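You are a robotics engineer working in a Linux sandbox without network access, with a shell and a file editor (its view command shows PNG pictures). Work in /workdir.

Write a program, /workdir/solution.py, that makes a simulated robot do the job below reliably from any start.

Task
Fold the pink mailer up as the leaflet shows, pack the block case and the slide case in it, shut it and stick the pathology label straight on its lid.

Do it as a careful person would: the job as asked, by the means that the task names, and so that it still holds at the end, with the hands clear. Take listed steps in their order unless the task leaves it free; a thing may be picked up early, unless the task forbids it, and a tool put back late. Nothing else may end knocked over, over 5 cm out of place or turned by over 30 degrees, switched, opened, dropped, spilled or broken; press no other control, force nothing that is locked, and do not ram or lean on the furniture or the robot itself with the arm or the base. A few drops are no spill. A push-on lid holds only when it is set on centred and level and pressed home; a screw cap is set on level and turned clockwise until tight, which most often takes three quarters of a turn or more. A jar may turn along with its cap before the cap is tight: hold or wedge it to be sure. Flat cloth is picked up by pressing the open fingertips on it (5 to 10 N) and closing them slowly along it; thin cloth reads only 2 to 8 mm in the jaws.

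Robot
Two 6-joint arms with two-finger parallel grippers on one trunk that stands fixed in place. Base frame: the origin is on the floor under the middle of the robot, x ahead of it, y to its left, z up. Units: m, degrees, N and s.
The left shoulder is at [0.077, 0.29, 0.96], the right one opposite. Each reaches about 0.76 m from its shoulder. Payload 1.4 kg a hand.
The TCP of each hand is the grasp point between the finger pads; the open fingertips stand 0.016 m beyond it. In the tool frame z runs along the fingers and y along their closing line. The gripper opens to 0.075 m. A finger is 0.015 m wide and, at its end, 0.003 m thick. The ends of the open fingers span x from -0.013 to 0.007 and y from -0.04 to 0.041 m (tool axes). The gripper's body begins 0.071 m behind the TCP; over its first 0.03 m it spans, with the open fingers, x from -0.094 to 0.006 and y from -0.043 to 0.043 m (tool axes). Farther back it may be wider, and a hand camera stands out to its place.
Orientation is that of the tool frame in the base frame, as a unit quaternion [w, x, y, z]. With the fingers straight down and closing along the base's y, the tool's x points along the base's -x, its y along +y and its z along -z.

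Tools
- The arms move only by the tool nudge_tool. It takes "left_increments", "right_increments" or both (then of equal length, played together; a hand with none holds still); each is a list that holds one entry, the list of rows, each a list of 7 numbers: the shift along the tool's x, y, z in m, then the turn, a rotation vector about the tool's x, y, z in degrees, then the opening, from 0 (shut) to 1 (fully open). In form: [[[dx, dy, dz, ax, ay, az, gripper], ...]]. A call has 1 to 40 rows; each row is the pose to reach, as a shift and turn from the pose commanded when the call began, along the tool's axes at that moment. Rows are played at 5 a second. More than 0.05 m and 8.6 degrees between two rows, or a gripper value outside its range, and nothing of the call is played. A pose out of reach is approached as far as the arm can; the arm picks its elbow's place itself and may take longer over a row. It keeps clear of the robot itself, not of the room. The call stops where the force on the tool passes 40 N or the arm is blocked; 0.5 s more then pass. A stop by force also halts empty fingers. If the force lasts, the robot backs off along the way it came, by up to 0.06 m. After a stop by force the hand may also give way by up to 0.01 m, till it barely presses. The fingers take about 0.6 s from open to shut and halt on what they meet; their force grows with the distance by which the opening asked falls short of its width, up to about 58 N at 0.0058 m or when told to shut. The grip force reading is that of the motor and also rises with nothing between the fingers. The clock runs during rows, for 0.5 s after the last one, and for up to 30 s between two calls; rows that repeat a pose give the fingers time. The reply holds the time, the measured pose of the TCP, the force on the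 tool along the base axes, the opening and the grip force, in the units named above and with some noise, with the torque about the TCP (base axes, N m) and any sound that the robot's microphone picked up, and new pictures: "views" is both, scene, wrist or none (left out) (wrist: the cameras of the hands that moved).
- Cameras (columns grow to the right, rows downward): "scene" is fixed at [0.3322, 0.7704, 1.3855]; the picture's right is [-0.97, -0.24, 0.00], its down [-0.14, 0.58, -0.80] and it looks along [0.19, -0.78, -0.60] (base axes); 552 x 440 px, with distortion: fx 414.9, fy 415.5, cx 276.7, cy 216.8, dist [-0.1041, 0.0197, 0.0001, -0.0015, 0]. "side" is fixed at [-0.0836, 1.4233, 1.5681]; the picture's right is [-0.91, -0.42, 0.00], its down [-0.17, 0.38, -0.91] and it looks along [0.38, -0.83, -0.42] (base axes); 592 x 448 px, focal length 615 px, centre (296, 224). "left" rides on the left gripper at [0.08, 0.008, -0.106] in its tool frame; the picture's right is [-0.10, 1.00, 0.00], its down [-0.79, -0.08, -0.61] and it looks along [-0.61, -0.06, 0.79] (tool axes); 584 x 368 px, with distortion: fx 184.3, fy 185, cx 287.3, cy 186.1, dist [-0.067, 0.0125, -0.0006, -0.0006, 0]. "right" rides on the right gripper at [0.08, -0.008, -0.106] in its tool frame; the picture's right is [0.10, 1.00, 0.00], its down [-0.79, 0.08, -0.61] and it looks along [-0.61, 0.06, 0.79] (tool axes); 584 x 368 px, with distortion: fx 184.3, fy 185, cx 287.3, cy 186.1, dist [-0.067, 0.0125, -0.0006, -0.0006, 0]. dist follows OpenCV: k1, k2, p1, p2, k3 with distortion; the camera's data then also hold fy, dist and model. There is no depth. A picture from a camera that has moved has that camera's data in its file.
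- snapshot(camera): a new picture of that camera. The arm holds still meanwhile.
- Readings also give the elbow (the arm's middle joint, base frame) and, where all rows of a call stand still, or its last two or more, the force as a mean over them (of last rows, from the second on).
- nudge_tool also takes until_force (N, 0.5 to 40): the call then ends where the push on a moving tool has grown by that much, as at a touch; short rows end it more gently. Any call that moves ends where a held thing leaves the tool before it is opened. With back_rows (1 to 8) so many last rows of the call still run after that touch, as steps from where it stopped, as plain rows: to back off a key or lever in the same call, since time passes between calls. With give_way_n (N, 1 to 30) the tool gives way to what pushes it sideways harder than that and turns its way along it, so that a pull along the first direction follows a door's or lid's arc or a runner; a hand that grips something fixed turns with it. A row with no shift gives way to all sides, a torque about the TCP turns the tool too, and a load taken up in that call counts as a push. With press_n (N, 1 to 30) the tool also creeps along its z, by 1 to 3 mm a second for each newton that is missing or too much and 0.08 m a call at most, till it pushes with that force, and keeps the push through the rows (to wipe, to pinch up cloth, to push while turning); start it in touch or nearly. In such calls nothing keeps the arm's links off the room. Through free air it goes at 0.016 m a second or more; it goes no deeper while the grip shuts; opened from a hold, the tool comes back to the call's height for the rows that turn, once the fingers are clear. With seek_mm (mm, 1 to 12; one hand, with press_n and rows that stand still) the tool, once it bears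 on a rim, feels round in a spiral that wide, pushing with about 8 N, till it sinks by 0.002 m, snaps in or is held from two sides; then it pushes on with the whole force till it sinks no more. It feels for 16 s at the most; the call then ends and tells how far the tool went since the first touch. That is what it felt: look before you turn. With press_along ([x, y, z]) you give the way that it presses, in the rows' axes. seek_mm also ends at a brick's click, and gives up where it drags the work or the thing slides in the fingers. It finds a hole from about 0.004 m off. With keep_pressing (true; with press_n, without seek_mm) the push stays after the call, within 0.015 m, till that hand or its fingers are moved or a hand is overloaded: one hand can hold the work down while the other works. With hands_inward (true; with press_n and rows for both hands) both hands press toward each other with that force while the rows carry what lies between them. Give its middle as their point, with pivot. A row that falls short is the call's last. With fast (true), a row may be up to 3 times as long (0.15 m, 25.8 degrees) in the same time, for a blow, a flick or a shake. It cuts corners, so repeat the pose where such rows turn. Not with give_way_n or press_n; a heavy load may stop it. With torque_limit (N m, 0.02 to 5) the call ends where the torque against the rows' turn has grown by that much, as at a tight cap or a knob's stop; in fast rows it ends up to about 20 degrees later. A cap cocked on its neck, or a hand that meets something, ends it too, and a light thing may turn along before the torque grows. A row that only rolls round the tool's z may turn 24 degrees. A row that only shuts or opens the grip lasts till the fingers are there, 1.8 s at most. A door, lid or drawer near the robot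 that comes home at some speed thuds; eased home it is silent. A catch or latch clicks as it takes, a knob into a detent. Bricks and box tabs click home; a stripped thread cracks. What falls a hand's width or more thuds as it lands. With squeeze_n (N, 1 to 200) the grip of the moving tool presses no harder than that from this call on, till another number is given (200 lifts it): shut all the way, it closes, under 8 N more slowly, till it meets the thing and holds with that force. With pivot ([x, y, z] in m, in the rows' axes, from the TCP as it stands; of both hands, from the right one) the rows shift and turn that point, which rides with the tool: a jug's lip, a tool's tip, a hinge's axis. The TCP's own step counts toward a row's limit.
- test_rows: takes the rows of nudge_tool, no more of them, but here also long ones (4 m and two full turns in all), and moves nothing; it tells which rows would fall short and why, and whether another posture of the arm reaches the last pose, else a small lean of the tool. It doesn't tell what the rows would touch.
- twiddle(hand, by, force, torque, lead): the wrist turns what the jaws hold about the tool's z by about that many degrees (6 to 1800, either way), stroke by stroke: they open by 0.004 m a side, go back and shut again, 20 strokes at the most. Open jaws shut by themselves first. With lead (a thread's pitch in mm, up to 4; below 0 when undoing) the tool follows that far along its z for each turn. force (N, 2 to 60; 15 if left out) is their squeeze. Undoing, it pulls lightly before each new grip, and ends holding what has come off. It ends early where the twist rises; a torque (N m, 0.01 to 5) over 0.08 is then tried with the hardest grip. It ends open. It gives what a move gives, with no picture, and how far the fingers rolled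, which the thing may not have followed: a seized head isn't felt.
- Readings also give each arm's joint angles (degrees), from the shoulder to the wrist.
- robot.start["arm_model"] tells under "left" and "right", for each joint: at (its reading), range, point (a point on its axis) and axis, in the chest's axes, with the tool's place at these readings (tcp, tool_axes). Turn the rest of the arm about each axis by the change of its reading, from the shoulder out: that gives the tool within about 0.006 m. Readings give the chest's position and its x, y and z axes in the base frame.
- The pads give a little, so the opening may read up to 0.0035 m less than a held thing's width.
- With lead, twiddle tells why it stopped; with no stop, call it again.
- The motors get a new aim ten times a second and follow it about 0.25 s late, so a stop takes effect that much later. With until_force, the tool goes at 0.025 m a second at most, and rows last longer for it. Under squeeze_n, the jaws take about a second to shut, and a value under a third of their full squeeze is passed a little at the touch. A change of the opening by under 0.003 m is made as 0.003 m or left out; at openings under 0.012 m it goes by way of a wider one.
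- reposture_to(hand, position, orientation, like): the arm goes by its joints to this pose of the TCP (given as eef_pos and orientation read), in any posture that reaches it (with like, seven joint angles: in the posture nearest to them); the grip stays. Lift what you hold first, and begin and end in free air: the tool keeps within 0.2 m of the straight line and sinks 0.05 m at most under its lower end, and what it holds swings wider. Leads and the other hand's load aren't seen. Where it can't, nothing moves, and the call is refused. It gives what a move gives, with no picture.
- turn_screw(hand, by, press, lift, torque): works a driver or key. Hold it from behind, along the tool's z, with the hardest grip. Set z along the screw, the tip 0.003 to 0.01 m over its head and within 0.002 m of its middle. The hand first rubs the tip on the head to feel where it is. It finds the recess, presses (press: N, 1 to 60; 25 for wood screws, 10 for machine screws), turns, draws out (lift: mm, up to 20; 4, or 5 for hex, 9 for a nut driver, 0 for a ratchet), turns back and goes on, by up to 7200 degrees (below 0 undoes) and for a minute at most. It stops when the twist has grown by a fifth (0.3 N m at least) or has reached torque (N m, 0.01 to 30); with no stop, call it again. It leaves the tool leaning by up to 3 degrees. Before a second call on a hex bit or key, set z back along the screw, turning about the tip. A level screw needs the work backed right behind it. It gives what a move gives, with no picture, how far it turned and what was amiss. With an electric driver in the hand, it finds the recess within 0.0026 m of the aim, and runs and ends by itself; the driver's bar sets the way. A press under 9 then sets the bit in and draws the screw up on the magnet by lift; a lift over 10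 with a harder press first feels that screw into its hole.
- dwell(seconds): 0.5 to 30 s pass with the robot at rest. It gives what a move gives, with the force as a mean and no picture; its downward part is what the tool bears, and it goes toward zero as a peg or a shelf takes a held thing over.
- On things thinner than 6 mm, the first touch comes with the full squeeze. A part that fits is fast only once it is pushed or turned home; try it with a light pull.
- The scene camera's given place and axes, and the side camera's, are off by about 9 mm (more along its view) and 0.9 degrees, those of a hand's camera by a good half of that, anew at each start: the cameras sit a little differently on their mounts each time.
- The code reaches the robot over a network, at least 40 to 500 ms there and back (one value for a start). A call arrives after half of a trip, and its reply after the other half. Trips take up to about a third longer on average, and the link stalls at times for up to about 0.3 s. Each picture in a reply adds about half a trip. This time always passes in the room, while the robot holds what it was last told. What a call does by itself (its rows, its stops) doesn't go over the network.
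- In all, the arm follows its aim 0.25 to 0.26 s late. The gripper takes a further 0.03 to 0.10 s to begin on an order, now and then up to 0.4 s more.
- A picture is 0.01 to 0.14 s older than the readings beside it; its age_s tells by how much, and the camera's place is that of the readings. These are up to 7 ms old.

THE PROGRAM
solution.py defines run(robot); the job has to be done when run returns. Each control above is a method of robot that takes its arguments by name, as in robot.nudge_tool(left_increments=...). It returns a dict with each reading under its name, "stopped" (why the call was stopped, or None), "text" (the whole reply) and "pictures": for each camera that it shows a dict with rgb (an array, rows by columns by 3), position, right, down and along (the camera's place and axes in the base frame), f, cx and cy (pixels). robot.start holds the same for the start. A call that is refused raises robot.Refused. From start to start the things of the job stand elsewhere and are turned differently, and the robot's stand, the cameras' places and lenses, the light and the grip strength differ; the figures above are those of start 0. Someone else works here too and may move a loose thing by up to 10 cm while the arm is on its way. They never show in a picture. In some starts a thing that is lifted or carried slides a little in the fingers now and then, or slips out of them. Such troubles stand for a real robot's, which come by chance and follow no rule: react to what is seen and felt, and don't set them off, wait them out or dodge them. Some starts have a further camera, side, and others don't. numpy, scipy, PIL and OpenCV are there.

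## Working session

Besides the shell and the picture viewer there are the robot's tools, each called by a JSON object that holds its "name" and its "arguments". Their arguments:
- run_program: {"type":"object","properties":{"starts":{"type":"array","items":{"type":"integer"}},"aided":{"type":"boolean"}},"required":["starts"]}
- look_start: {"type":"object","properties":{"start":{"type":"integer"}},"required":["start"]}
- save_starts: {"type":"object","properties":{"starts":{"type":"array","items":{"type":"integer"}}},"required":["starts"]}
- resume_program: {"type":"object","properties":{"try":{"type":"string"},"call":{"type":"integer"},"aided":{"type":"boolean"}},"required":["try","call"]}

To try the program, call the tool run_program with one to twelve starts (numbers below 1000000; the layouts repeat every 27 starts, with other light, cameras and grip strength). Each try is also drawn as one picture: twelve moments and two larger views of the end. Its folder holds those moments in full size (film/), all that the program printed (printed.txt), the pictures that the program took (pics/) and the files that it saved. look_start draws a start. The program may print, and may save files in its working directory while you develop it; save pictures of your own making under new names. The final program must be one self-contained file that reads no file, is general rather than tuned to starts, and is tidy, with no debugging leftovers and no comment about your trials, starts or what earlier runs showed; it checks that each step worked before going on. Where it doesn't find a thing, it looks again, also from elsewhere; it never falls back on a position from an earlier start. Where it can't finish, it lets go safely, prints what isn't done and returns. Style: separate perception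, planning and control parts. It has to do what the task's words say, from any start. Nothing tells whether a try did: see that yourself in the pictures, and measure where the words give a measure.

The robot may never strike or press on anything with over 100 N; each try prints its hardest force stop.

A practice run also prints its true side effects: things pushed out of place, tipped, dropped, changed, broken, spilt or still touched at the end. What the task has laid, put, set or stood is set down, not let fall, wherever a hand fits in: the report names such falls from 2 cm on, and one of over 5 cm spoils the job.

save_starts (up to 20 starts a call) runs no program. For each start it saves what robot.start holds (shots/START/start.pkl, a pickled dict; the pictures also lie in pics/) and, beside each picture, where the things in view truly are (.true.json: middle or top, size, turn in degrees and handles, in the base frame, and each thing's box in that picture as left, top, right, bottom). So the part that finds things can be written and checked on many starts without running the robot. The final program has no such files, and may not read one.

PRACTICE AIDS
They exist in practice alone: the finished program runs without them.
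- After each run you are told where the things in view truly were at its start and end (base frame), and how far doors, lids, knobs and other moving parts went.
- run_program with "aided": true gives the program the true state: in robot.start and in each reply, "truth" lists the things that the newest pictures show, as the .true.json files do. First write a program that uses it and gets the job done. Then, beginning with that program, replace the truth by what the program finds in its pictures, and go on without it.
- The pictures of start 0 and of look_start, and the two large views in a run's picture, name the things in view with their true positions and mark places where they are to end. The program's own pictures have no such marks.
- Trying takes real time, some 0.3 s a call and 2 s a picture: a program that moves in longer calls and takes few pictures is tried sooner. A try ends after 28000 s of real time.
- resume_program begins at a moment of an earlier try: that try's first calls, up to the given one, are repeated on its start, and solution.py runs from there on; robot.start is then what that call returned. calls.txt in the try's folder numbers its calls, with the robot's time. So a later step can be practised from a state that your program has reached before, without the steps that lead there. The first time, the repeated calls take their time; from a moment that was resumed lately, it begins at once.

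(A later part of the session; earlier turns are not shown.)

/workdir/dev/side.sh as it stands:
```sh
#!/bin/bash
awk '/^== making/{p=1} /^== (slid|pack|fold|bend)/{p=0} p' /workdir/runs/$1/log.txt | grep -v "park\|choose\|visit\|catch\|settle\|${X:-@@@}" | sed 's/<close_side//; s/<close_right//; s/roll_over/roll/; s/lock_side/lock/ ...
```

```bash
cd /workdir && ls && cat dev/m2.py && wc -l src/*.py
```

```text
__pycache__
dev
mk
pics
runs
shots
solution.py
src
src_ctx7
start0
v
TWEAK={'peek':['catch','bend','push_over','straighten','set_front_ear','raise_back','roll_over','lock_side','shift_box','pack','start_tuck','shut_lid','tuck_in','follow','lay_label','take_label'],'cams':['scene'],'n':301}
TWEAK['tries']=1
RESUME='070_start4/ck_299'
STOP_AT=['packing','sliding the box']
   203 src/a_geom.py
   138 src/b_kin.py
   191 src/c_ctl.py
   518 src/d_see.py
   350 src/e_plan.py
   279 src/f_skills.py
   584 src/g_job.py
   150 src/h.py
  2413 total
```

{"name": "resume_program", "arguments": {"try": "070_start4", "call": 299, "aided": true}}

```text
start 4: the program ran to its end; ended at 745 s after 155 calls; force stops 0; side effects: none; picture: runs/075_start4/film.png
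truly, at the start (base frame, m): pink mailer middle [0.402, 0.119, 0.741], turned 5.0 degrees; block case middle [0.466, -0.225, 0.758], turned -89.0 degrees; pink mailer inside top [0.402, 0.123, 0.743], turned 5.0 degrees; slide case middle [0.394, -0.226, 0.757], turned -89.0 degrees; pathology label middle [0.566, -0.223, 0.823], turned -89.0 degrees; pink mailer left outer wall middle [0.287, 0.108, 0.741], turned to -0.0 degrees (shut 90.0, open 0.0); pink mailer left wall top middle [0.253, 0.105, 0.741], turned to -0.0 degrees (shut 90.0, open 0.0); pink mailer left front ear middle [0.307, 0.028, 0.741], turned to -0.0 degrees (shut 90.0, open 0.0); pink mailer left inner wall middle [0.219, 0.102, 0.741], turned to -0.0 degrees (shut 90.0, open 0.0); pink mailer left back ear middle [0.292, 0.191, 0.741], turned to 0.0 degrees (shut 90.0, open 0.0); pink mailer front wall middle [0.41, 0.036, 0.741], turned to 0.0 degrees (shut 90.0, open 0.0); pink mailer back wall middle [0.394, 0.202, 0.741], turned to -0.0 degrees (shut 90.0, open 0.0); pink mailer left lid wing middle [0.292, 0.274, 0.741], turned to 0.0 degrees (shut 90.0, open 0.0); pink mailer lid middle [0.387, 0.283, 0.741], turned to -0.0 degrees (shut 90.0, open 0.0); pink mailer right front ear middle [0.512, 0.047, 0.741], turned to -0.0 degrees (shut 90.0, open 0.0); pink mailer right outer wall middle [0.516, 0.129, 0.741], turned to -0.0 degrees (shut 90.0, open 0.0)
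truly, at the end (base frame, m): pink mailer middle [0.405, 0.088, 0.741], turned -84.0 degrees; block case middle [0.466, -0.225, 0.758], turned -89.0 degrees; pink mailer inside top [0.409, 0.088, 0.743], turned -84.0 degrees; slide case middle [0.394, -0.226, 0.757], turned -89.0 degrees; pathology label middle [0.566, -0.223, 0.823], turned -89.0 degrees; pink mailer right wall top middle [0.414, 0.008, 0.805], turned to 80.1 degrees (shut 90.0, open 0.0); pink mailer right front ear middle [0.385, 0.005, 0.772], turned to 89.6 degrees (shut 90.0, open 0.0); pink mailer right inner wall middle [0.413, 0.012, 0.775], turned to 99.2 degrees (shut 90.0, open 0.0); pink mailer right outer wall middle [0.414, 0.005, 0.773], turned to 89.6 degrees (shut 90.0, open 0.0); pink mailer front wall middle [0.354, 0.083, 0.773], turned to 89.1 degrees (shut 90.0, open 0.0); pink mailer right back ear middle [0.443, 0.011, 0.772], turned to 89.6 degrees (shut 90.0, open 0.0); pink mailer right lid wing middle [0.468, -0.001, 0.854], turned to 0.2 degrees (shut 90.0, open 0.0); pink mailer lid middle [0.459, 0.094, 0.854], turned to -0.1 degrees (shut 90.0, open 0.0); pink mailer left wall top middle [0.397, 0.168, 0.805], turned to 82.6 degrees (shut 90.0, open 0.0); pink mailer left front ear middle [0.368, 0.165, 0.772], turned to 89.4 degrees (shut 90.0, open 0.0); pink mailer back wall middle [0.457, 0.093, 0.773], turned to 89.1 degrees (shut 90.0, open 0.0)
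truly, parts that move: pink mailer left outer wall turns from 90 (shut) to 0 (open) degrees: -0 at the start, -0 to 90.4 on the way, 89.6 at the end; pink mailer left wall top turns from 90 (shut) to 0 (open) degrees: -0 at the start, -0.1 to 98.1 on the way, 82.6 at the end; pink mailer left front ear turns from 90 (shut) to 0 (open) degrees: -0 at the start, -27.9 to 158.3 on the way, 89.4 at the end; pink mailer left inner wall turns from 90 (shut) to 0 (open) degrees: -0 at the start, -0 to 99 on the way, 96.7 at the end; pink mailer left back ear turns from 90 (shut) to 0 (open) degrees: 0 at the start, 0 to 170.5 on the way, 89.5 at the end; pink mailer front wall turns from 90 (shut) to 0 (open) degrees: 0 at the start, 0 to 146.4 on the way, 89.1 at the end; pink mailer back wall turns from 90 (shut) to 0 (open) degrees: -0 at the start, -0.1 to 89.1 on the way, 89.1 at the end; pink mailer left lid wing turns from 90 (shut) to 0 (open) degrees: 0 at the start, 0 to 0.8 on the way, 0.8 at the end
```

```bash
cd /workdir && X="raise_back\|rise<" dev/side.sh 075_start4 | cut -c1-170 | head -90
```

```text
== making the back and right walls | call 301 519s
 302 travel<approach R[103 8 23] e[0 -1 1] F[-1 2 -0] w0.0 g41
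 SEE#0 0.82 0s [419 89 -89] moved[0 -3 0]0 F=78 RFE=94 RBE=97 LFE=93 LBE=100
 true M(409 90 1|-89 t0) F=80 RFE=96 RBE=96 LFE=93 LBE=98
 324 let_go R[122 -0 40] e[-1 1 -0] F[-1 1 -0] w0.0 g42
 SEE#1 0.78 1s [414 89 -86] moved[0 -7 0]2 F=80 B=85 RFE=94 RBE=96 LFE=92 LBE=76
 true M(403 91 2|-85 t0) F=80 B=86 RFE=96 RBE=96? LFE=93 LBE=72
 SEE#2 0.77 1s [414 89 -86] moved[0 -0 0]0 F=79 B=85 RFE=94 RBE=95 RT=5 LFE=93 LBE=76
 true M(403 91 2|-86 t0) F=80 B=87 RFE=96 RBE=96 RT=4? LFE=93 LBE=72
 SEE#3 0.76 1s [414 89 -85] moved[0 -0 0]0 F=84 B=84 RFE=95 RBE=94 RO=13 RT=12 RI=3 LFE=92 LBE=76
 true M(404 91 2|-85 t0) F=80 B=87 RFE=96 RBE=96 RO=33? RT=13? LFE=93 LBE=72
 346 travel<roll R[212 2 27] e[3 -0 0] F[2 -1 1] w9.9 || RO=12 RT=14 RI=2
 348 roll R[81 -6 94] e[-2 -4 -5] F[3 -2 1] w61.4 || M(402 93|-87 t0) RO=91 RT=32 RI=11
 350 roll R[64 -5 54] e[2 -3 -3] F[1 -1 2] w52.8 || RT=79 RI=28
 352 roll R[72 -3 32] e[6 -1 -2] F[-1 0 3] w30.7 || RFE=92 RBE=94 RI=75
 354 roll R[82 1 26] e[3 1 3] F[-3 1 1] w10.6 || RBE=90 RT=71 RI=109
 356 lock R[79 3 26] e[-2 2 2] F[-1 -0 2] w15.8 || M(404 91|-85 t0) RI=104
 359 lock R[84 -1 19] e[2 -2 -2] F[2 -8 27] w8.9 g24 || RI=108
 361 lock R[84 -0 18] e[2 -3 1] F[2 -10 30] w8.9 g24 || RT=76 RI=105
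 363 lock R[81 -1 21] e[-0 -1 -2] F[-2 2 -0] w15.8 || 
 366 lock L[-88 36 30] e[-2 -5 -7] F[-0 -1 11] w2.0 g52 R[84 -3 15] e[2 -4 -6] F[1 -10 27] w8.9 g25 || 
 368 lock R[84 -3 13] e[2 -5 -3] F[2 -12 30] w8.9 g25 || 
 370 lock R[81 -1 23] e[-0 -1 -1] F[-2 1 -0] w15.8 || 
 373 lock R[85 -5 14] e[3 -6 -6] F[0 -9 29] w8.6 g33 || 
 375 lock R[85 -4 15] e[3 -6 -1] F[1 -12 31] w8.9 g33 || 
 377 lock R[80 -4 20] e[-1 -4 -4] F[-1 2 0] w15.8 || 
 380 lock R[84 -5 13] e[2 -6 -8] F[0 -8 28] w8.6 g34 || 
 382 lock R[85 -5 12] e[3 -7 -4] F[2 -11 30] w8.6 g34 || 
 384 lock R[81 -7 17] e[-3 -2 4] F[3 -4 21] w8.6 g33 || 
 385 let_go R[84 -26 49] e[0 1 -2] F[-1 1 0] w74.9
 SEE#4 0.70 2s [417 88 -85] moved[1 3 0]0 F=87 B=85 RFE=95 RBE=94 RO=89 RT=120 RI=65 LFE=91 LBE=76
 true M(405 91 2|-85 t0) F=82 B=87 RFE=90? RBE=89 RO=90? RT=76? RI=103 LFE=93 LBE=72
 389 travel<roll R[65 -2 36] e[0 -0 -1] F[2 -0 0] w34.0 || 
 391 roll R[83 -13 25] e[18 -11 -12] F[2 -2 1] w34.0 || 
 393 roll R[84 -13 25] e[20 -12 -12] F[2 -0 1] w34.0 || 
 395 roll R[89 -12 23] e[23 -11 -11] F[-0 0 1] w31.0 || 
 397 roll R[84 -6 18] e[5 -4 -4] F[-4 1 -1] w10.6 || M(408 89|-83 t0)
 399 lock R[84 -6 20] e[0 -0 -3] F[1 -0 -2] w15.5 || 
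 402 lock R[87 -10 12] e[3 -4 -8] F[0 -8 27] w8.9 g27 || 
 404 lock R[87 -9 12] e[2 -5 -4] F[1 -12 30] w8.9 g28 || 
 406 lock R[82 -9 22] e[-1 -3 -1] F[-1 2 -1] w15.8 || LBE=70
 409 lock R[87 -10 15] e[3 -5 -6] F[2 -11 28] w8.9 g31 || 
 411 lock R[87 -10 14] e[2 -6 -1] F[2 -12 30] w8.9 g31 || 
 413 lock R[81 -6 22] e[-2 -0 -1] F[-1 1 -0] w15.8 || 
 416 lock R[85 -8 19] e[0 -2 -2] F[2 -6 26] w9.2 g20 || RT=79 RI=101
 >> 417 heard: click
 418 lock R[85 -7 16] e[0 -3 -0] F[3 -7 24] w9.2 g20 || F=86
 420 lock R[83 -10 15] e[-2 -3 -0] F[2 -2 18] w8.9 g54 || 
 421 let_go L[-93 18 95] e[3 4 6] F[1 1 -1] w18.2
 SEE#5 0.78 0s [419 87 -83] moved[0 1 0]2 F=90 B=85 RFE=90 RBE=90 RO=90 RT=86 RI=94 LFE=93 LBE=76
 true M(409 88 1|-83 t0) F=86 B=87 RFE=90 RBE=90 RO=90 RT=81 RI=99 LFE=93 LBE=79?
== making the left wall | call 423 694s
 SEE#6 0.74 1s [419 88 -82] moved[-1 -0 0]0 F=91 B=86 RFE=90 RBE=90 RO=90 RT=86 RI=94 LFE=94 LBE=80 LO=16 LT=4
 true M(409 88 1|-83 t0) F=87 B=87 RFE=90 RBE=90 RO=90 RT=81 RI=99 LFE=93 LBE=79? LO=39? LT=5?
 438 travel<roll L[-215 1 24] e[-4 -1 -0] F[-2 -0 0] w9.9 || LO=15 LT=5 LI=1
 440 roll L[-80 -5 94] e[2 -4 -4] F[-3 -1 2] w62.4 || LO=90 LT=32 LI=13
 442 roll L[-65 -6 51] e[-3 -5 -6] F[-0 -0 2] w53.5 || LBE=90 LT=98
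 444 roll L[-73 -6 30] e[-7 -4 -4] F[1 0 3] w31.0 || LFE=90 LI=54
 >> 445 heard: click
 >> 445 stopped in row 6 (left hand): the held thing left the tool
 447 roll L[-83 -4 19] e[-4 -2 -3] F[3 -1 2] w10.6 || LT=82 LI=99
 449 lock L[-85 -8 16] e[-1 -4 -2] F[1 1 19] w8.6 g54 R[81 -16 15] e[-4 -3 -0] F[1 2 16] w8.6 g53 || 
 450 let_go<close_left L[-79 -41 90] e[2 2 1] F[1 1 -1] w23.4
 451 let_go<close_left R[81 -52 82] e[-0 -1 -3] F[-1 1 -1] w23.8
 SEE#7 0.70 2s [415 87 -84] moved[1 -3 0]-1 F=89 B=88 RFE=90 RBE=90 RO=90 RT=84 RI=94 LFE=90 LBE=90 LO=90 LT=86 LI=93
 true M(405 88 1|-84 t0) F=89 B=89 RFE=90 RBE=90 RO=90 RT=80 RI=99 LFE=89 LBE=90? LO=90? LT=83 LI=97?
== stop at call 454
EXIT 
== end call 454 745s M(405 88 1|-84 t0) F=89 B=89 RFE=90 RBE=90 RO=90 RT=80 RI=99 LFE=89 LBE=90? LO=90? LT=83 LI=97?
```

```bash
cd /workdir && cat src/g_job.py
```

```text
# ----------------------------------------------------------------------------------------------
# The job
# ----------------------------------------------------------------------------------------------


class Job(Skills):
    def __init__(self, robot):
        super().__init__(robot)
        self.done = set()
        self.tries = Counter()

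    def is_placed(self, shift=16, swing=5):
        place, target = place_of(self.mailer), working_place(self.table, self.mailer)
        room, best = working_room(self.table, self.mailer, [place, target])
        return np.linalg.norm((place - target)[:2]) < shift and abs(wrap(place[2] - SQUARE)) < swing and room >= min(0, best - 6)

    def slide(self, force=4.0):
        """Drag the blank toward its working place under the shut fingers of both hands."""
        for hand, arm in self.arms.items():
            if arm.force.any():
                self.let_up(hand)
        start = self.mailer.place
        stop = next_stop(self.table, self.mailer, working_place(self.table, self.mailer))
        end, rows = self.planner.stroke(self.table, self.mailer, stop)
        self.make_way('left', rows[0]['left'])
        for hand, tool in rows[0].items():
            self.travel(hand, shifted(tool, 25 * Z), 0.0)
        if not self.glance() or max(apart(start, self.mailer.place)) > 12:
            return self.look('left')
        self.arms.move(**{hand: [Way(tool, step=7), Way(force=-force * Z, rows=2)] for hand, tool in rows[0].items()})
        for hand in HANDS:
            self.eyes.note_touch(hand)
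        self.arms.move(**{hand: [Way(after[hand], force=force * (0.6 * unit((after[hand] - before[hand])[:3, 3]) - Z), rows=1)
                                 for before, after in zip(rows, rows[1:])] for hand in HANDS})
        self.arms.move(**{hand: [Way(arm.tool, force=-force * Z, rows=1), Way(force=NO_FORCE, rows=2),
                                 Way(shifted(arm.tool, 45 * Z))] for hand, arm in self.arms.items()})
        self.mailer = Mailer(end, self.mailer.angles)
        if not self.glance():
            self.look('left')

    def start_ear(self, hand, wall):
        """Bend a flat ear up from the table, far enough for a finger to get behind it later."""
        sign, name, (flip, angle) = SIDES[hand], f'{hand} {wall} ear', (1, 60) if wall == 'back' else (-1, 44)
        swings = [Swing(self.mailer, name, (128.3 * sign, 76 * flip), aim(back, -sign * tilt), LIFT_GAP, (-25 * sign, 40 * flip))
                  for back, tilt in LIFT_LEANS]
        swing = self.hold_floor(OTHER[hand], 28, {swing: swing.catching(6, angle) for swing in swings})
        self.rise(hand, self.catch(hand, swing, 6, angle), 22)
        self.look(hand, {name: 18})

    def start_front(self, hand='left'):
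        """Get a finger under the front wall where its bent ear leaves a gap, and bend the wall up."""
        sign = SIDES[hand]
        swing = Swing(self.mailer, 'front', (103 * sign, -111.5), aim(15, 0, 90 * sign), 70.0, (60 * sign, 22))
        self.hold_floor(OTHER[hand], 28, {swing: swing.catching(6, 62, f'{hand} front ear')})
        self.rise(hand, self.catch(hand, swing, 5.5, 62), 30)
        self.look(hand, {'front': 25})

    def push_front(self, angle, seconds, hand='left'):
        sign = SIDES[hand]
        swings = [Swing(self.mailer, 'front', (60 * sign, -114.5), aim(back, -10 * sign, 90 * sign)) for back in (15, 5)]
        self.push_over(hand, swings, partial(self.hold_floor, OTHER[hand], 28), 15, angle, seconds)

    def front_ear_scene(self, hand, wall, angle, lean, spin, gap=0.0, slant=0):
        sign, name = SIDES[hand], f'{hand} front ear'
        mailer = self.mailer.folded({'front': wall, name: angle})
        way = self.pinch_way(mailer, name, ((109 + slant / 3) * sign, slant / 5 - 99),
                             aim(lean, 0, sign * (spin - 90)) @ turn(Y, -slant))
        return Scene(way._replace(gap=gap), mailer, (name, 'front'))

    def straighten_ear(self, hand):
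        """Pinch a bent front ear and bend it back, or it would jam on the side wall's blank."""
        wall, ear = self.mailer.angles['front'], self.mailer.angles[f'{hand} front ear']
        scene = partial(self.front_ear_scene, hand)
        lean, flip = self.hold_floor(OTHER[hand], 28, {
            (lean, flip): [scene(wall, ear, lean, ear + flip, 36), scene(88, -26, 2, flip - 26)]
            for lean, flip in product(np.clip(90 - wall, 0, (30, 22)), (180, 0))})
        around = scene(wall, ear, lean, ear + flip, 36).way
        self.travel(hand, backed_off(around.tool, 35), around.gap, then=[
            around, scene(90 - lean, ear, lean, ear + flip, 10).way._replace(rows=4), Way(gap=0.0, rows=1), Way(rows=1)])
        bent = scene(88, -26, 2, flip - 26).way
        self.arms.move(**{hand: [scene(88, ear / 2, 2, ear / 2 + flip).way._replace(force=self.turned(3 * Y)),
                                 bent._replace(force=self.turned(2 * Y))]})
        self.rise(hand, [Way(shifted(bent.tool, self.turned(-15 * Y)), 45.0, NO_FORCE, rows=3)], 40)
        self.look(hand, {'front': max(wall, 48), f'{hand} front ear': -3})

    def set_front_ear(self, hand):
        """Pinch an ear of the standing front wall and turn it in, far enough for it to stay square."""
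        start = self.mailer.angles[f'{hand} front ear']

        def scene(slant, angle, spin=None, gap=0.0):
            return self.front_ear_scene(hand, 86 - slant / 3, angle, 4 + slant / 3, spin or angle, gap, slant)

        slant, spin = self.hold_floor(OTHER[hand], 16, {
            (slant, spin): [scene(slant, 162), scene(slant, start, spin, 36), scene(slant, 90), scene(slant, 130)]
            for slant, spin in product((0, 10, 20), np.maximum(start, (30, 45)))}, enough=8)
        around = scene(slant, start, spin, 38).way
        self.travel(hand, backed_off(around.tool, 35), around.gap, then=[
            around, *(scene(slant, start + share * (spin - start), spin, 17 * (1 - share)).way._replace(rows=2)
                      for share in (0, 0.5, 1)), Way(rows=1)])
        self.arms.move(**{hand: [scene(slant, angle).way for angle in np.linspace(spin, 162, 10)[1:]]})
        self.arms.wait(5)
        ways = [scene(slant, angle).way for angle in np.linspace(162, 92, 6)[1:]]
        self.rise(hand, [*ways, Way(gap=22.0, rows=1), Way(rows=1)], 35)
        self.look(hand, {f'{hand} front ear': 94})

    def set_back_ear(self, hand):
        """Fold an ear of the lying back wall over, far enough for it to stay square."""
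        sign = SIDES[hand]
        swings = [Swing(self.mailer, f'{hand} back ear', (128.3 * sign, 80), aim(back, -sign * inward, sign * spin))
                  for back, inward, spin in ((15, 15, 0), (15, 25, 0), (30, 25, 45), (35, 30, 90))]
        self.push_over(hand, swings, partial(self.hold_floor, OTHER[hand], 20), 13, 166, 3)

    def raise_back(self, hand='left'):
        """Pinch a back ear and turn the back wall up by it, as far as the wrist allows.

        Returns whether the wall stands; the hand then keeps hold of it."""
        sign, name = SIDES[hand], f'{hand} back ear'
        start, ear = self.mailer.angles['back'], self.mailer.angles[name]

        def scene(wall, lean, gap=0.0):
            swung = np.interp(wall, (start, start + 30), (ear, 76)) if start > 15 else ear
            mailer = self.mailer.folded({'back': wall, name: swung})
            rotation = turn(X, wall) @ aim(lean - start, sign * (swung - 90))
            force = -np.interp(wall, (0, 50, 85), (3, 7, 11)) * Z
            way = self.pinch_way(mailer, name, (113 * sign, 91), rotation, NO_FORCE if gap else force)
            return Scene(way._replace(gap=gap), mailer, (name,))

        if not self.arms[OTHER[hand]].force.any() or start < 15:
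            works = {None: [scene(86, start - 30)]}
            if self.mailer.angles[f'{OTHER[hand]} outer'] > 14:
                self.hold_wall(OTHER[hand], works)
            else:
                self.hold_down(OTHER[hand], [(-102 * sign, 10)], 24, works, (15, 25))
        lean, end = self.planner.choose(
            [(lean, min(86, start + 64 - lean)) for lean in (-14, -8, -3, 2, 8, 14, 20)],
            lambda lean, end: self.planner.trial(hand, (scene(start, lean, 30), scene(end, lean))), enough=11)
        around, arm = scene(start, lean, 30).way, self.arms[hand]
        if arm.gap == 30:
            self.arms.move(**{hand: [around]})
        else:
            self.travel(hand, shifted(around.tool, self.turned((0, -30, 35))), around.gap, then=[around])
        self.arms.settle(hand)
        self.arms.move(**{hand: [Way(gap=0.0, rows=1), Way(rows=1)]})
        self.arms.move(**{hand: [scene(wall, lean).way for wall in np.linspace(start, end, 9)]})
        if end < 86:
            self.arms.wait(3)
            self.arms.move(**{hand: [*(scene(wall, lean).way for wall in np.linspace(end, rest_angle(end), 4)),
                                     Way(force=NO_FORCE, rows=1), Way(gap=30.0, rows=1), Way(rows=1)]})
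        self.mailer = scene(end if end >= 86 else rest_angle(end), lean).mailer
        return end >= 86

    def start_side(self, hand):
        """Bend a side wall up from the table while the other hand holds the box."""
        sign, holder = SIDES[hand], apply(inverse(self.mailer.place) @ self.arms[OTHER[hand]].goal, TIP)
        swings = [(Swing(self.mailer, f'{hand} outer', (215 * sign, -10), aim(back, -sign * tilt), LIFT_GAP, holder[:2]),)
                  for back, tilt in LIFT_LEANS]
        swing, = self.planner.choose(swings, lambda swing: self.planner.trial(hand, swing.catching(5, 54, f'{hand} inner')))
        self.rise(hand, self.catch(hand, swing, 4.5, 54))
        self.look(hand, {swing.name: 18, f'{hand} top': 3})

    def roll_over(self, hand):
        """Raise a side wall and roll its inner half down over the ears, between the two fingers.

        Returns whether it went all the way."""
        sign, arm = SIDES[hand], self.arms[hand]
        outer, top, inner = (f'{hand} {part}' for part in ('outer', 'top', 'inner'))
        start, bent = min(self.mailer.angles[outer], 90), min(self.mailer.angles[top] + self.mailer.angles[inner], 140)

        def scene(wall, over, lean, load=1.0):
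            mailer = self.mailer.folded({outer: wall, top: over / 2, inner: over / 2})
            frames, early, straddling = mailer.frames(), wall + over < 75, over > 64
            tilt = np.interp(over, (45, 65, 85, 105, 125), (15, 25, 20, 10, 0))
            gap = np.interp(over, (65, 85, 105, 125, 145, 162, 178), (64, 60, 53, 43, 31, 20, 10))
            gap = gap if straddling else np.interp(wall + over, (45, 125), (10, 62))
            rotation = aim(lean * np.interp(wall, (30, 80), (0.3, 1)), -sign * (tilt + 0.8 * (90 - wall) * straddling))
            point = apply(frames[inner], (sign * (215 if early else 198), -6, -1.25))
            tool = reaching(self.turned(rotation), point, np.array([7, sign * (gap / 2 + 1.25), -1 if early else 16]))
            push = frames[outer][:3, 2] * (wall - start) / 50 if straddling and wall < 90 else frames[inner][:3, 2]
            force = load * crease_moment(top) / (48 if straddling or wall >= 90 else 115) * push
            return Scene(Way(tool, gap, force, 8), mailer, (outer, top, inner, f'{hand} front ear', f'{hand} back ear'))

        path = [(start, bent)] + [(wall, max(bent, over)) for wall, over in ((32, 16), (45, 22), (62, 28), (78, 36), (90, 45))
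                                  if wall > min(start + 5, 89)]
        rolling = [(90, over) for over in (65, 85, 105, 125, 145, 162, 178) if over > bent]

        def behind(lean, back):
            way, mailer, touched = scene(start, bent, lean)
            tool = backed_off(shifted(way.tool, self.turned((sign * (6 if 64 < bent < 140 else 13), 0, 0))), back)
            return Scene(Way(tool, way.gap, NO_FORCE, 10), mailer, touched)

        lean, = self.planner.choose([(30,), (26,), (36,), (20,), (42,)], lambda lean: self.planner.trial(
            hand, [*(scene(*point, lean) for point in (path + rolling)[::-1]), behind(lean, 35)]), enough=8)
        self.travel(hand, *behind(lean, 35).way[:2], then=[behind(lean, 0).way, scene(start, bent, lean, 0.3).way])
        for part in (path[1:], rolling[:-4], rolling[-4:-2], rolling[-2:]):
            self.arms.move(**{hand: [Way(), *(scene(*point, lean).way for point in part)]})
            if arm.tool[2, 3] - arm.goal[2, 3] > 20:
                return False
        return True

    def lock_side(self, hand, clicks):
        """Squeeze a rolled wall lightly near its foot and slide the pads down it, until its tab clicks into the slot."""
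        arm, floor = self.arms[hand], self.mailer.place[2, 3]
        top = shifted(arm.tool, (floor + 24 - apply(arm.tool, TIP)[2]) * Z)
        down = unit(top[:3, 2] - Z)
        for squeeze in (14, 20, 20, 24):
            if self.arms.clicks > clicks or arm.width < 4:
                break
            self.arms.move(**{hand: [Way(arm.tool, force=NO_FORCE, rows=2), Way(gap=16.0, rows=1), Way(top, step=8)]})
            self.arms.jaws(hand, 0.0, 3, squeeze_n=squeeze)
            force = min(1.2 * arm.grip, 28) * down
            for depth in (3, 8, 13, 19):
                if self.arms.clicks > clicks or apply(arm.tool, TIP)[2] < floor + 8 or np.linalg.norm(arm.felt) > 31:
                    break
                self.arms.move(**{hand: [Way(shifted(top, depth * down), force=force, rows=3)]})
        self.arms.move(options={'squeeze_n': 200}, **{hand: [Way(arm.tool, 0.0, -16 * Z, rows=3)]})

    def close_side(self, hand):
        """Make a side wall while the other hand holds the box. The hand then keeps hold of the wall.

        Without a click, the wall counts as locked only if it stays shut by itself again and again."""
        creases, clicks, stayed = [f'{hand} {part}' for part in ('outer', 'top', 'inner')], self.arms.clicks, 0
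        for _ in range(8):
            if self.mailer.point(creases[2], 215 * SIDES[hand], 0)[2] - self.mailer.place[2, 3] < 18 and self.mailer.angles[creases[0]] < 45:
                self.start_side(hand)
                continue
            if self.roll_over(hand):
                self.lock_side(hand, clicks)
                if self.arms.clicks > clicks or stayed > 1:
                    break
            self.let_go(hand, STROKE)
            self.look(hand, dict(zip(creases, (50, 50, 20))))
            stayed = stayed + 1 if sum(self.mailer.angles[name] for name in creases) > 250 else 0
        else:
            raise Failure(f'the {hand} side wall does not lock')
        self.done.add(f'{hand} side')
        self.mailer = self.mailer.folded({**dict(zip(creases, (90, 86, 94))), 'front': 89, 'back': 88,
                                          f'{hand} front ear': 90, f'{hand} back ear': 90})

    def close_right(self):
        """Hold the back wall up with the left hand while the right side is rolled over its ear."""
        if not any(self.raise_back() for _ in range(3)):
            raise Failure('the back wall does not come up')
< truncated lines 243-331 >
..., gap=0.0):
            strain = np.clip((angle - rest) / (end - rest), 0, 1)
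            mailer = self.mailer.folded({'tuck': angle, 'lid': self.mailer.angles['lid'] - 9 * strain})
            frame = mailer.frames()['tuck']
            along = -sign * cos(slant) * X - sin(slant) * Y
            edge = sign * sin(slant) * X - cos(slant) * Y
            tool = reaching(np.column_stack([edge, np.cross(along, edge), along]), (54 * sign, 240, HALF_CARD), PAD)
            return Scene(Way(frame @ tool, gap, self.turned(3.3 * strain * Y), 8), mailer, ('tuck',))

        slant, end = self.hold_wall(OTHER[hand], {
            (slant, end): [scene(end, slant, end), scene(start, slant, end, gap=30)]
            for end, slant in product((88, 80, 72), (12, 22))})
        around = scene(start, slant, end, gap=30).way
        self.travel(hand, backed_off(around.tool, 45), around.gap, then=[around])
        self.arms.settle(hand)
        self.arms.move(**{hand: [Way(gap=0.0, rows=1), Way(rows=1)]})
        self.arms.move(**{hand: [scene(angle, slant, end).way for angle in np.linspace(start, end, 8)[1:]]})
        self.arms.wait(3)
        rest = rest_angle(end) + 4
        ways = [scene(angle, slant, end, rest).way for angle in np.linspace(end, rest, 4)[1:]]
        self.arms.move(hold=0, **{hand: [*ways, Way(gap=24.0, rows=1), Way(rows=1), Way(backed_off(ways[-1].tool, 45))]})
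        self.look(hand, {'tuck': rest})

    def set_wing(self, hand):
        sign = SIDES[hand]
        if self.arms[hand].force.any():
            self.let_go(hand, 26, 45 * Z)
        swings = [Swing(self.mailer, f'{hand} wing', (126.5 * sign, 168), turn(Z, sign * heading) @ aim(pitch, 0, spin * sign), sway=8)
                  for heading, pitch, spin in product((50, 40), (60, 50, 70), (90, 0))]
        self.push_over(hand, swings, partial(self.hold_wall, OTHER[hand]), 16, 164, 4)

    def lid_scene(self, rotation, lid, tuck, distance, gap, force):
        """One fingertip on the tuck flap, so far from its crease, or else the other one on the lid."""
        mailer = self.mailer.folded({'lid': lid, 'tuck': tuck})
        point = mailer.point('tuck' if distance > 0 else 'lid', 0, 214 + distance, 0)
        tool = reaching(self.turned(rotation), point, np.array([7, -np.sign(distance * rotation[1, 1]) * gap / 2, 19]))
        return Scene(Way(tool, gap, self.turned(force), 7), mailer, ('tuck', 'lid', 'front'))

    def tuck_in(self, hand, rotation, fork=42.0):
        """Fold the tuck flap against the wings with the front fingertip, push the open jaws over the
        wedge that flap and lid then make, and lead the flap in behind the front wall."""
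        arm, start, rest = self.arms[hand], self.mailer.angles['lid'], self.mailer.angles['tuck']

        def folding(lid, tuck, distance, load):
            force = turn(X, lid + min(tuck / 2 - 45, 6)) @ (0, 0, -load)
            return self.lid_scene(rotation, lid, tuck, distance, np.interp(tuck, (85, 105), (66, 48)), force).way

        def leading(lid):
            pitch = max(lid - 40, 0)
            depth = fork * cos(lid - pitch) / sin(115) - 2.5
            return self.lid_scene(turn(X, pitch) @ rotation, lid, 115, depth, fork, turn(X, lid) @ (0, -2, -7)).way

        if start > 38:
            raise Failure('the lid is too far down for the tuck flap to pass the front wall')
        first, wedged = folding(start, rest, 48, 0), max(start, 0) + 16
        self.approach(hand, shifted(first.tool, self.turned((0, -6, 22))), first.gap)
        path = [folding(wedged - lid, max(rest + 4, tuck), distance, load) for lid, tuck, distance, load in (
            (12, 52, 50, 1), (8, 60, 52, 2.5), (6, 70, 53, 4), (5, 81, 52, 4), (4, 92, 49, 4), (3, 104, 46, 4.5), (2, 115, 44, 4.5))]
        self.follow(hand, [first, *path, leading(wedged), leading(wedged + 6)])
        self.look(OTHER[hand], {'lid': wedged + 6, 'tuck': 115})
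        if self.mailer.angles['tuck'] < 100:
            raise Failure('the tuck flap has slipped from the finger')
        self.follow(hand, [leading(lid) for lid in np.linspace(wedged + 13, 68, 6)], Z)
        drift = (apply(arm.tool, TIP) - apply(arm.goal, TIP)) * (1, 1, 0)
        self.mailer = Mailer(shifted(self.mailer.place, drift), self.mailer.angles)

    def shut_lid(self, hand):
        """Tuck the flap in and press the lid home with the rear fingertip."""
        sign, arm, start = SIDES[hand], self.arms[hand], self.mailer.angles['lid']

        def pressing(rotation, lid, pitch, gap, force):
            return self.lid_scene(turn(X, pitch) @ rotation, lid, 95, -38, gap, -force * Z)

        self.withdraw()
        rotation, = self.planner.choose([(aim(0, -sign * inward, 90 * sign),) for inward in (25, 35, 15, 45)], lambda rotation: (
            self.planner.trial(hand, [self.lid_scene(rotation, start, 25, 60, 66, NO_FORCE), pressing(rotation, 68, 28, 42, 7)])))
        presses = [(75, 5, 66, 4), (83, 8, 68, 5), (90, 10, 68, 8), (90, 10, 68, 15)]
        if start > 59 and self.mailer.angles['tuck'] > 80:
            first = pressing(rotation, start, 5, 66, 0).way
            self.travel(hand, shifted(first.tool, 25 * Z), first.gap, then=[first])
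        else:
            self.tuck_in(hand, rotation)
            presses = [(69, 16, 43, 4), (71, 4, 50, 4), *presses]
        for point in presses:
            self.arms.move(**{hand: [pressing(rotation, *point).way]})
            if apply(arm.tool, TIP)[2] < self.mailer.place[2, 3] + RIM - 18:
                raise Failure('the finger has slipped off the lid')
        self.arms.wait(8)
        self.let_up(hand)
        self.rise(hand, [], 40)
        self.look(hand, {'lid': 91, 'tuck': 89})

    def take_label(self, hand='right'):
        """Pinch the label's overhanging end and peel it off the feeder."""
        hold = reaching(aim(60, 0, 90), (0, 13 - SIZES['label'][1] / 2, 0))
        label = self.hover('label', lambda place: shifted(backed_off(hold, 45), 20 * Z), 30.0)
        self.planner.obstacles.pop('label', None)
        around = label @ shifted(hold, (0, -2, -4))
        self.arms.move(**{hand: [Way(backed_off(around, 35), step=10), Way(around, step=8)]})
        self.arms.settle(hand)
        self.arms.move(**{hand: [Way(label @ hold, rows=2)]})
        self.arms.jaws(hand, 0.0, 3)
        self.arms.move(**{hand: [Way(label @ shifted(hold, (0, -back, up)), step=6)
                                 for back, up in ((2, 12), (12, 30), (35, 55), (50, 80))]})
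        if fit_thing(self.eyes.take(hand), 'label', label).support < CLEARLY + 0.1:
            self.done.add('label taken')

    def on_lid(self, rotation, y, z=0, with_point=TIP):
        """The pose that brings a point of the tool over the middle line of the label's place."""
        return self.mailer.place @ reaching(rotation, np.r_[PLACES['label'], RIM] + (0, y, z), with_point)

    def presser(self, hand, beside):
        """A way to hold the fingers that press on the label."""
        def trial(rotation):
            yield self.planner.room(Stance(self.arms[hand], self.on_lid(rotation, 12), 0.0, -6 * Z), self.mailer, beside, ('lid',))

        return self.planner.choose([(aim(back, inward, -spin),) for back, inward, spin in
                                    product((0, -12, 12), (35, 45, 25), (0, 45, 90))], trial)[0]

    def lay_label(self, hand='right'):
        """Set the label's far end on the lid, roll the rest down, and let go while the other hand presses it."""
        other, pitch, free, half = OTHER[hand], 55, 74, SIZES['label'][1] / 2
        droop = 90 - pitch + 6

        def held(slope, gap=0.0):
            reach, rotation = free * np.interp(slope, (0, droop), (0.985, 1)), aim(pitch, 0, 90)
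            return self.on_lid(rotation, half - reach * cos(slope), reach * sin(slope), TIP - np.sign(rotation[2, 1]) * gap / 2 * Y)

        self.travel(hand, shifted(held(droop), 55 * Z), 0.0)
        if not self.glance():
            self.look(other)
        self.arms.move(**{hand: [Way(shifted(held(droop), 55 * Z), step=8), Way(shifted(held(droop), 22 * Z), step=8)]})
        self.arms.settle(hand)
        hanging = shifted(self.on_lid(turn(X, -droop), half, 0, half * Y), self.arms[hand].tool[:3, 3] - held(droop)[:3, 3])
        seen = self.find_label(other, hanging, 8)
        wanted, found = (flat_pose(*apply(place, half * Y)[:2], yaw_of(place), 0) for place in (hanging, seen))
        correction = wanted @ inverse(found)
        rotation = self.presser(other, Stance(self.arms[hand], held(3)))
        self.arms.move(**{hand: [Way(shifted(correction @ held(droop), 10 * Z), step=6)]})
        self.arms.settle(hand)
        self.done.add('label laid')
        self.arms.move(**{hand: [Way(correction @ held(slope), step=4) for slope in (droop, droop - 8, 25, 18, 12, 7, 3)]})
        self.travel(other, self.on_lid(rotation, 22, 25), 0.0, then=[Way(self.on_lid(rotation, 22), step=7), Way(force=-6 * Z, rows=2)])
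        self.arms.move(**{hand: [Way(correction @ held(3, 12), 12.0, rows=3)] + [
            Way(shifted(correction @ held(3, 12), self.turned(shift)), step=step)
            for shift, step in (((0, -20, 0), 4), ((0, -40, 20), 6), ((90, -40, 40), 20))]})
        self.let_up(other)

    def press_label(self, hand='left'):
        """Dab the label down from end to end, and see how it lies."""
        self.park(OTHER[hand])
        rotation = self.presser(hand, None)
        self.approach(hand, self.on_lid(rotation, 34, 30), 0.0)
        for y in (34, 17, 0, -17, -34):
            self.arms.move(**{hand: [Way(self.on_lid(rotation, y, 16)), Way(self.on_lid(rotation, y), step=6), Way(force=-6 * Z, rows=2),
                                     Way(rows=2), Way(force=NO_FORCE, rows=1), Way(self.on_lid(rotation, y, 22))]})
        self.look(hand)
        wanted = self.on_lid(np.eye(3), 0, 0, np.zeros(3))
        offset, slant = apart(self.find_label(hand, wanted, 1), wanted)
        self.done.add('label pressed')
        if offset > 15 or slant > 7:
            print(f'The label lies {offset:.0f} mm and {slant:.0f} degrees off its place.')

    def find_label(self, hand, place, tilt):
        """The label's pose near an expected one."""
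        for _ in self.visit(hand, [viewpoint(facing(hand, *view), place[:3, 3], 240) for view in
                                   ((0, 30, 90), (-10, 40, 90), (0, 45, 45), (10, 20, 90))]):
            seen = fit_thing(self.eyes.take(hand), 'label', place, tilt)
            if seen.support > CLEARLY:
                return seen.place
        raise Failure('the label is not where it should be')

    def steps(self):
        """The steps that are still needed, in order: what each does, how, and the creases that it moves."""
        angles, done = self.mailer.angles, self.done
        if 'right side' not in done:
            if angles['back'] < 10 and not self.is_placed():
                yield 'sliding the blank into place', self.slide, []
            if len(self.eyes.series) < 2:
                yield 'studying the blank', self.study, []
            for name in SIZES:
                if name not in self.things:
                    yield f'finding the {name}', partial(self.spot, name), []
            if angles['front'] < 70:
                if angles['front'] < 16:
                    if angles['left front ear'] < 9:
                        yield 'bending a front ear up', partial(self.start_ear, 'left', 'front'), ['left front ear']
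                    yield 'bending the front wall up', self.start_front, ['front']
                for hand in HANDS:
                    if angles[f'{hand} front ear'] > 6:
                        if angles['front'] < 36:
                            yield 'raising the front wall', partial(self.push_front, 92, 1), ['front']
                        yield f'straightening the {hand} front ear', partial(self.straighten_ear, hand), ['front', f'{hand} front ear']
                yield 'folding the front wall', partial(self.push_front, 157, 6), ['front']
            for hand in HANDS:
                front, back = f'{hand} front ear', f'{hand} back ear'
                if angles[front] < 78:
                    yield f'folding the {front}', partial(self.set_front_ear, hand), [front]
                if angles[back] < 10:
                    yield f'bending the {back} up', partial(self.start_ear, hand, 'back'), [back]
                if angles[back] < 72:
                    yield f'folding the {back}', partial(self.set_back_ear, hand), [back]
            yield 'making the back and right walls', self.close_right, ['back', 'right outer', 'right top', 'right inner']
        if 'left side' not in done:
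            yield 'making the left wall', self.close_left, ['left outer', 'left top', 'left inner']
        if angles['lid'] < 40 and not self.is_placed(45, 10):
            yield 'sliding the box into place', self.shift_box, []
        for name in CASES:
            if name not in done:
                yield f'packing the {name}', partial(self.pack, name), []
        if angles['lid'] < 84:
            if angles['tuck'] < 30:
                yield 'folding the tuck flap', self.start_tuck, ['tuck']
            for hand in SIDES:
                if angles[f'{hand} wing'] < 84:
                    yield f'folding the {hand} wing', partial(self.set_wing, hand), [f'{hand} wing']
            yield 'shutting the lid', partial(self.shut_lid, HANDS[self.tries['shutting the lid'] % 2]), ['lid', 'tuck']
        for result, name, action in (('label taken', 'peeling the label off', self.take_label),
                                     ('label laid', 'laying the label on the lid', self.lay_label),
                                     ('label pressed', 'pressing the label down', self.press_label)):
            if result not in done:
                yield name, action, []

    def attempt(self, action, creases):
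        """Do a step; if it goes wrong, let go and see how things stand."""
        try:
            for hand, arm in self.arms.items():
                if arm.adrift and not arm.force.any():
                    self.park(hand)
            action()
            self.planner.caution = 0
        except Failure:
            self.planner.caution += 7
            self.withdraw()
            self.look('left', {name: self.mailer.angles[name] for name in creases})

    def work(self):
        self.survey()
        while step := next(self.steps(), None):
            name, action, creases = step
            self.tries[name] += 1
            if self.tries[name] > (14 if action == self.slide else 6):
                raise Failure(f'{name} did not work')
            self.attempt(action, creases)


def run(robot):
    job = Job(robot)
    try:
        job.work()
    except (Failure, robot.Refused) as failure:
        left = [name for name, _, _ in job.steps()] if job.table else ['everything']
        print(f'Stopped: {failure}. Not done: {", ".join(left)}.')
    job.withdraw()
```

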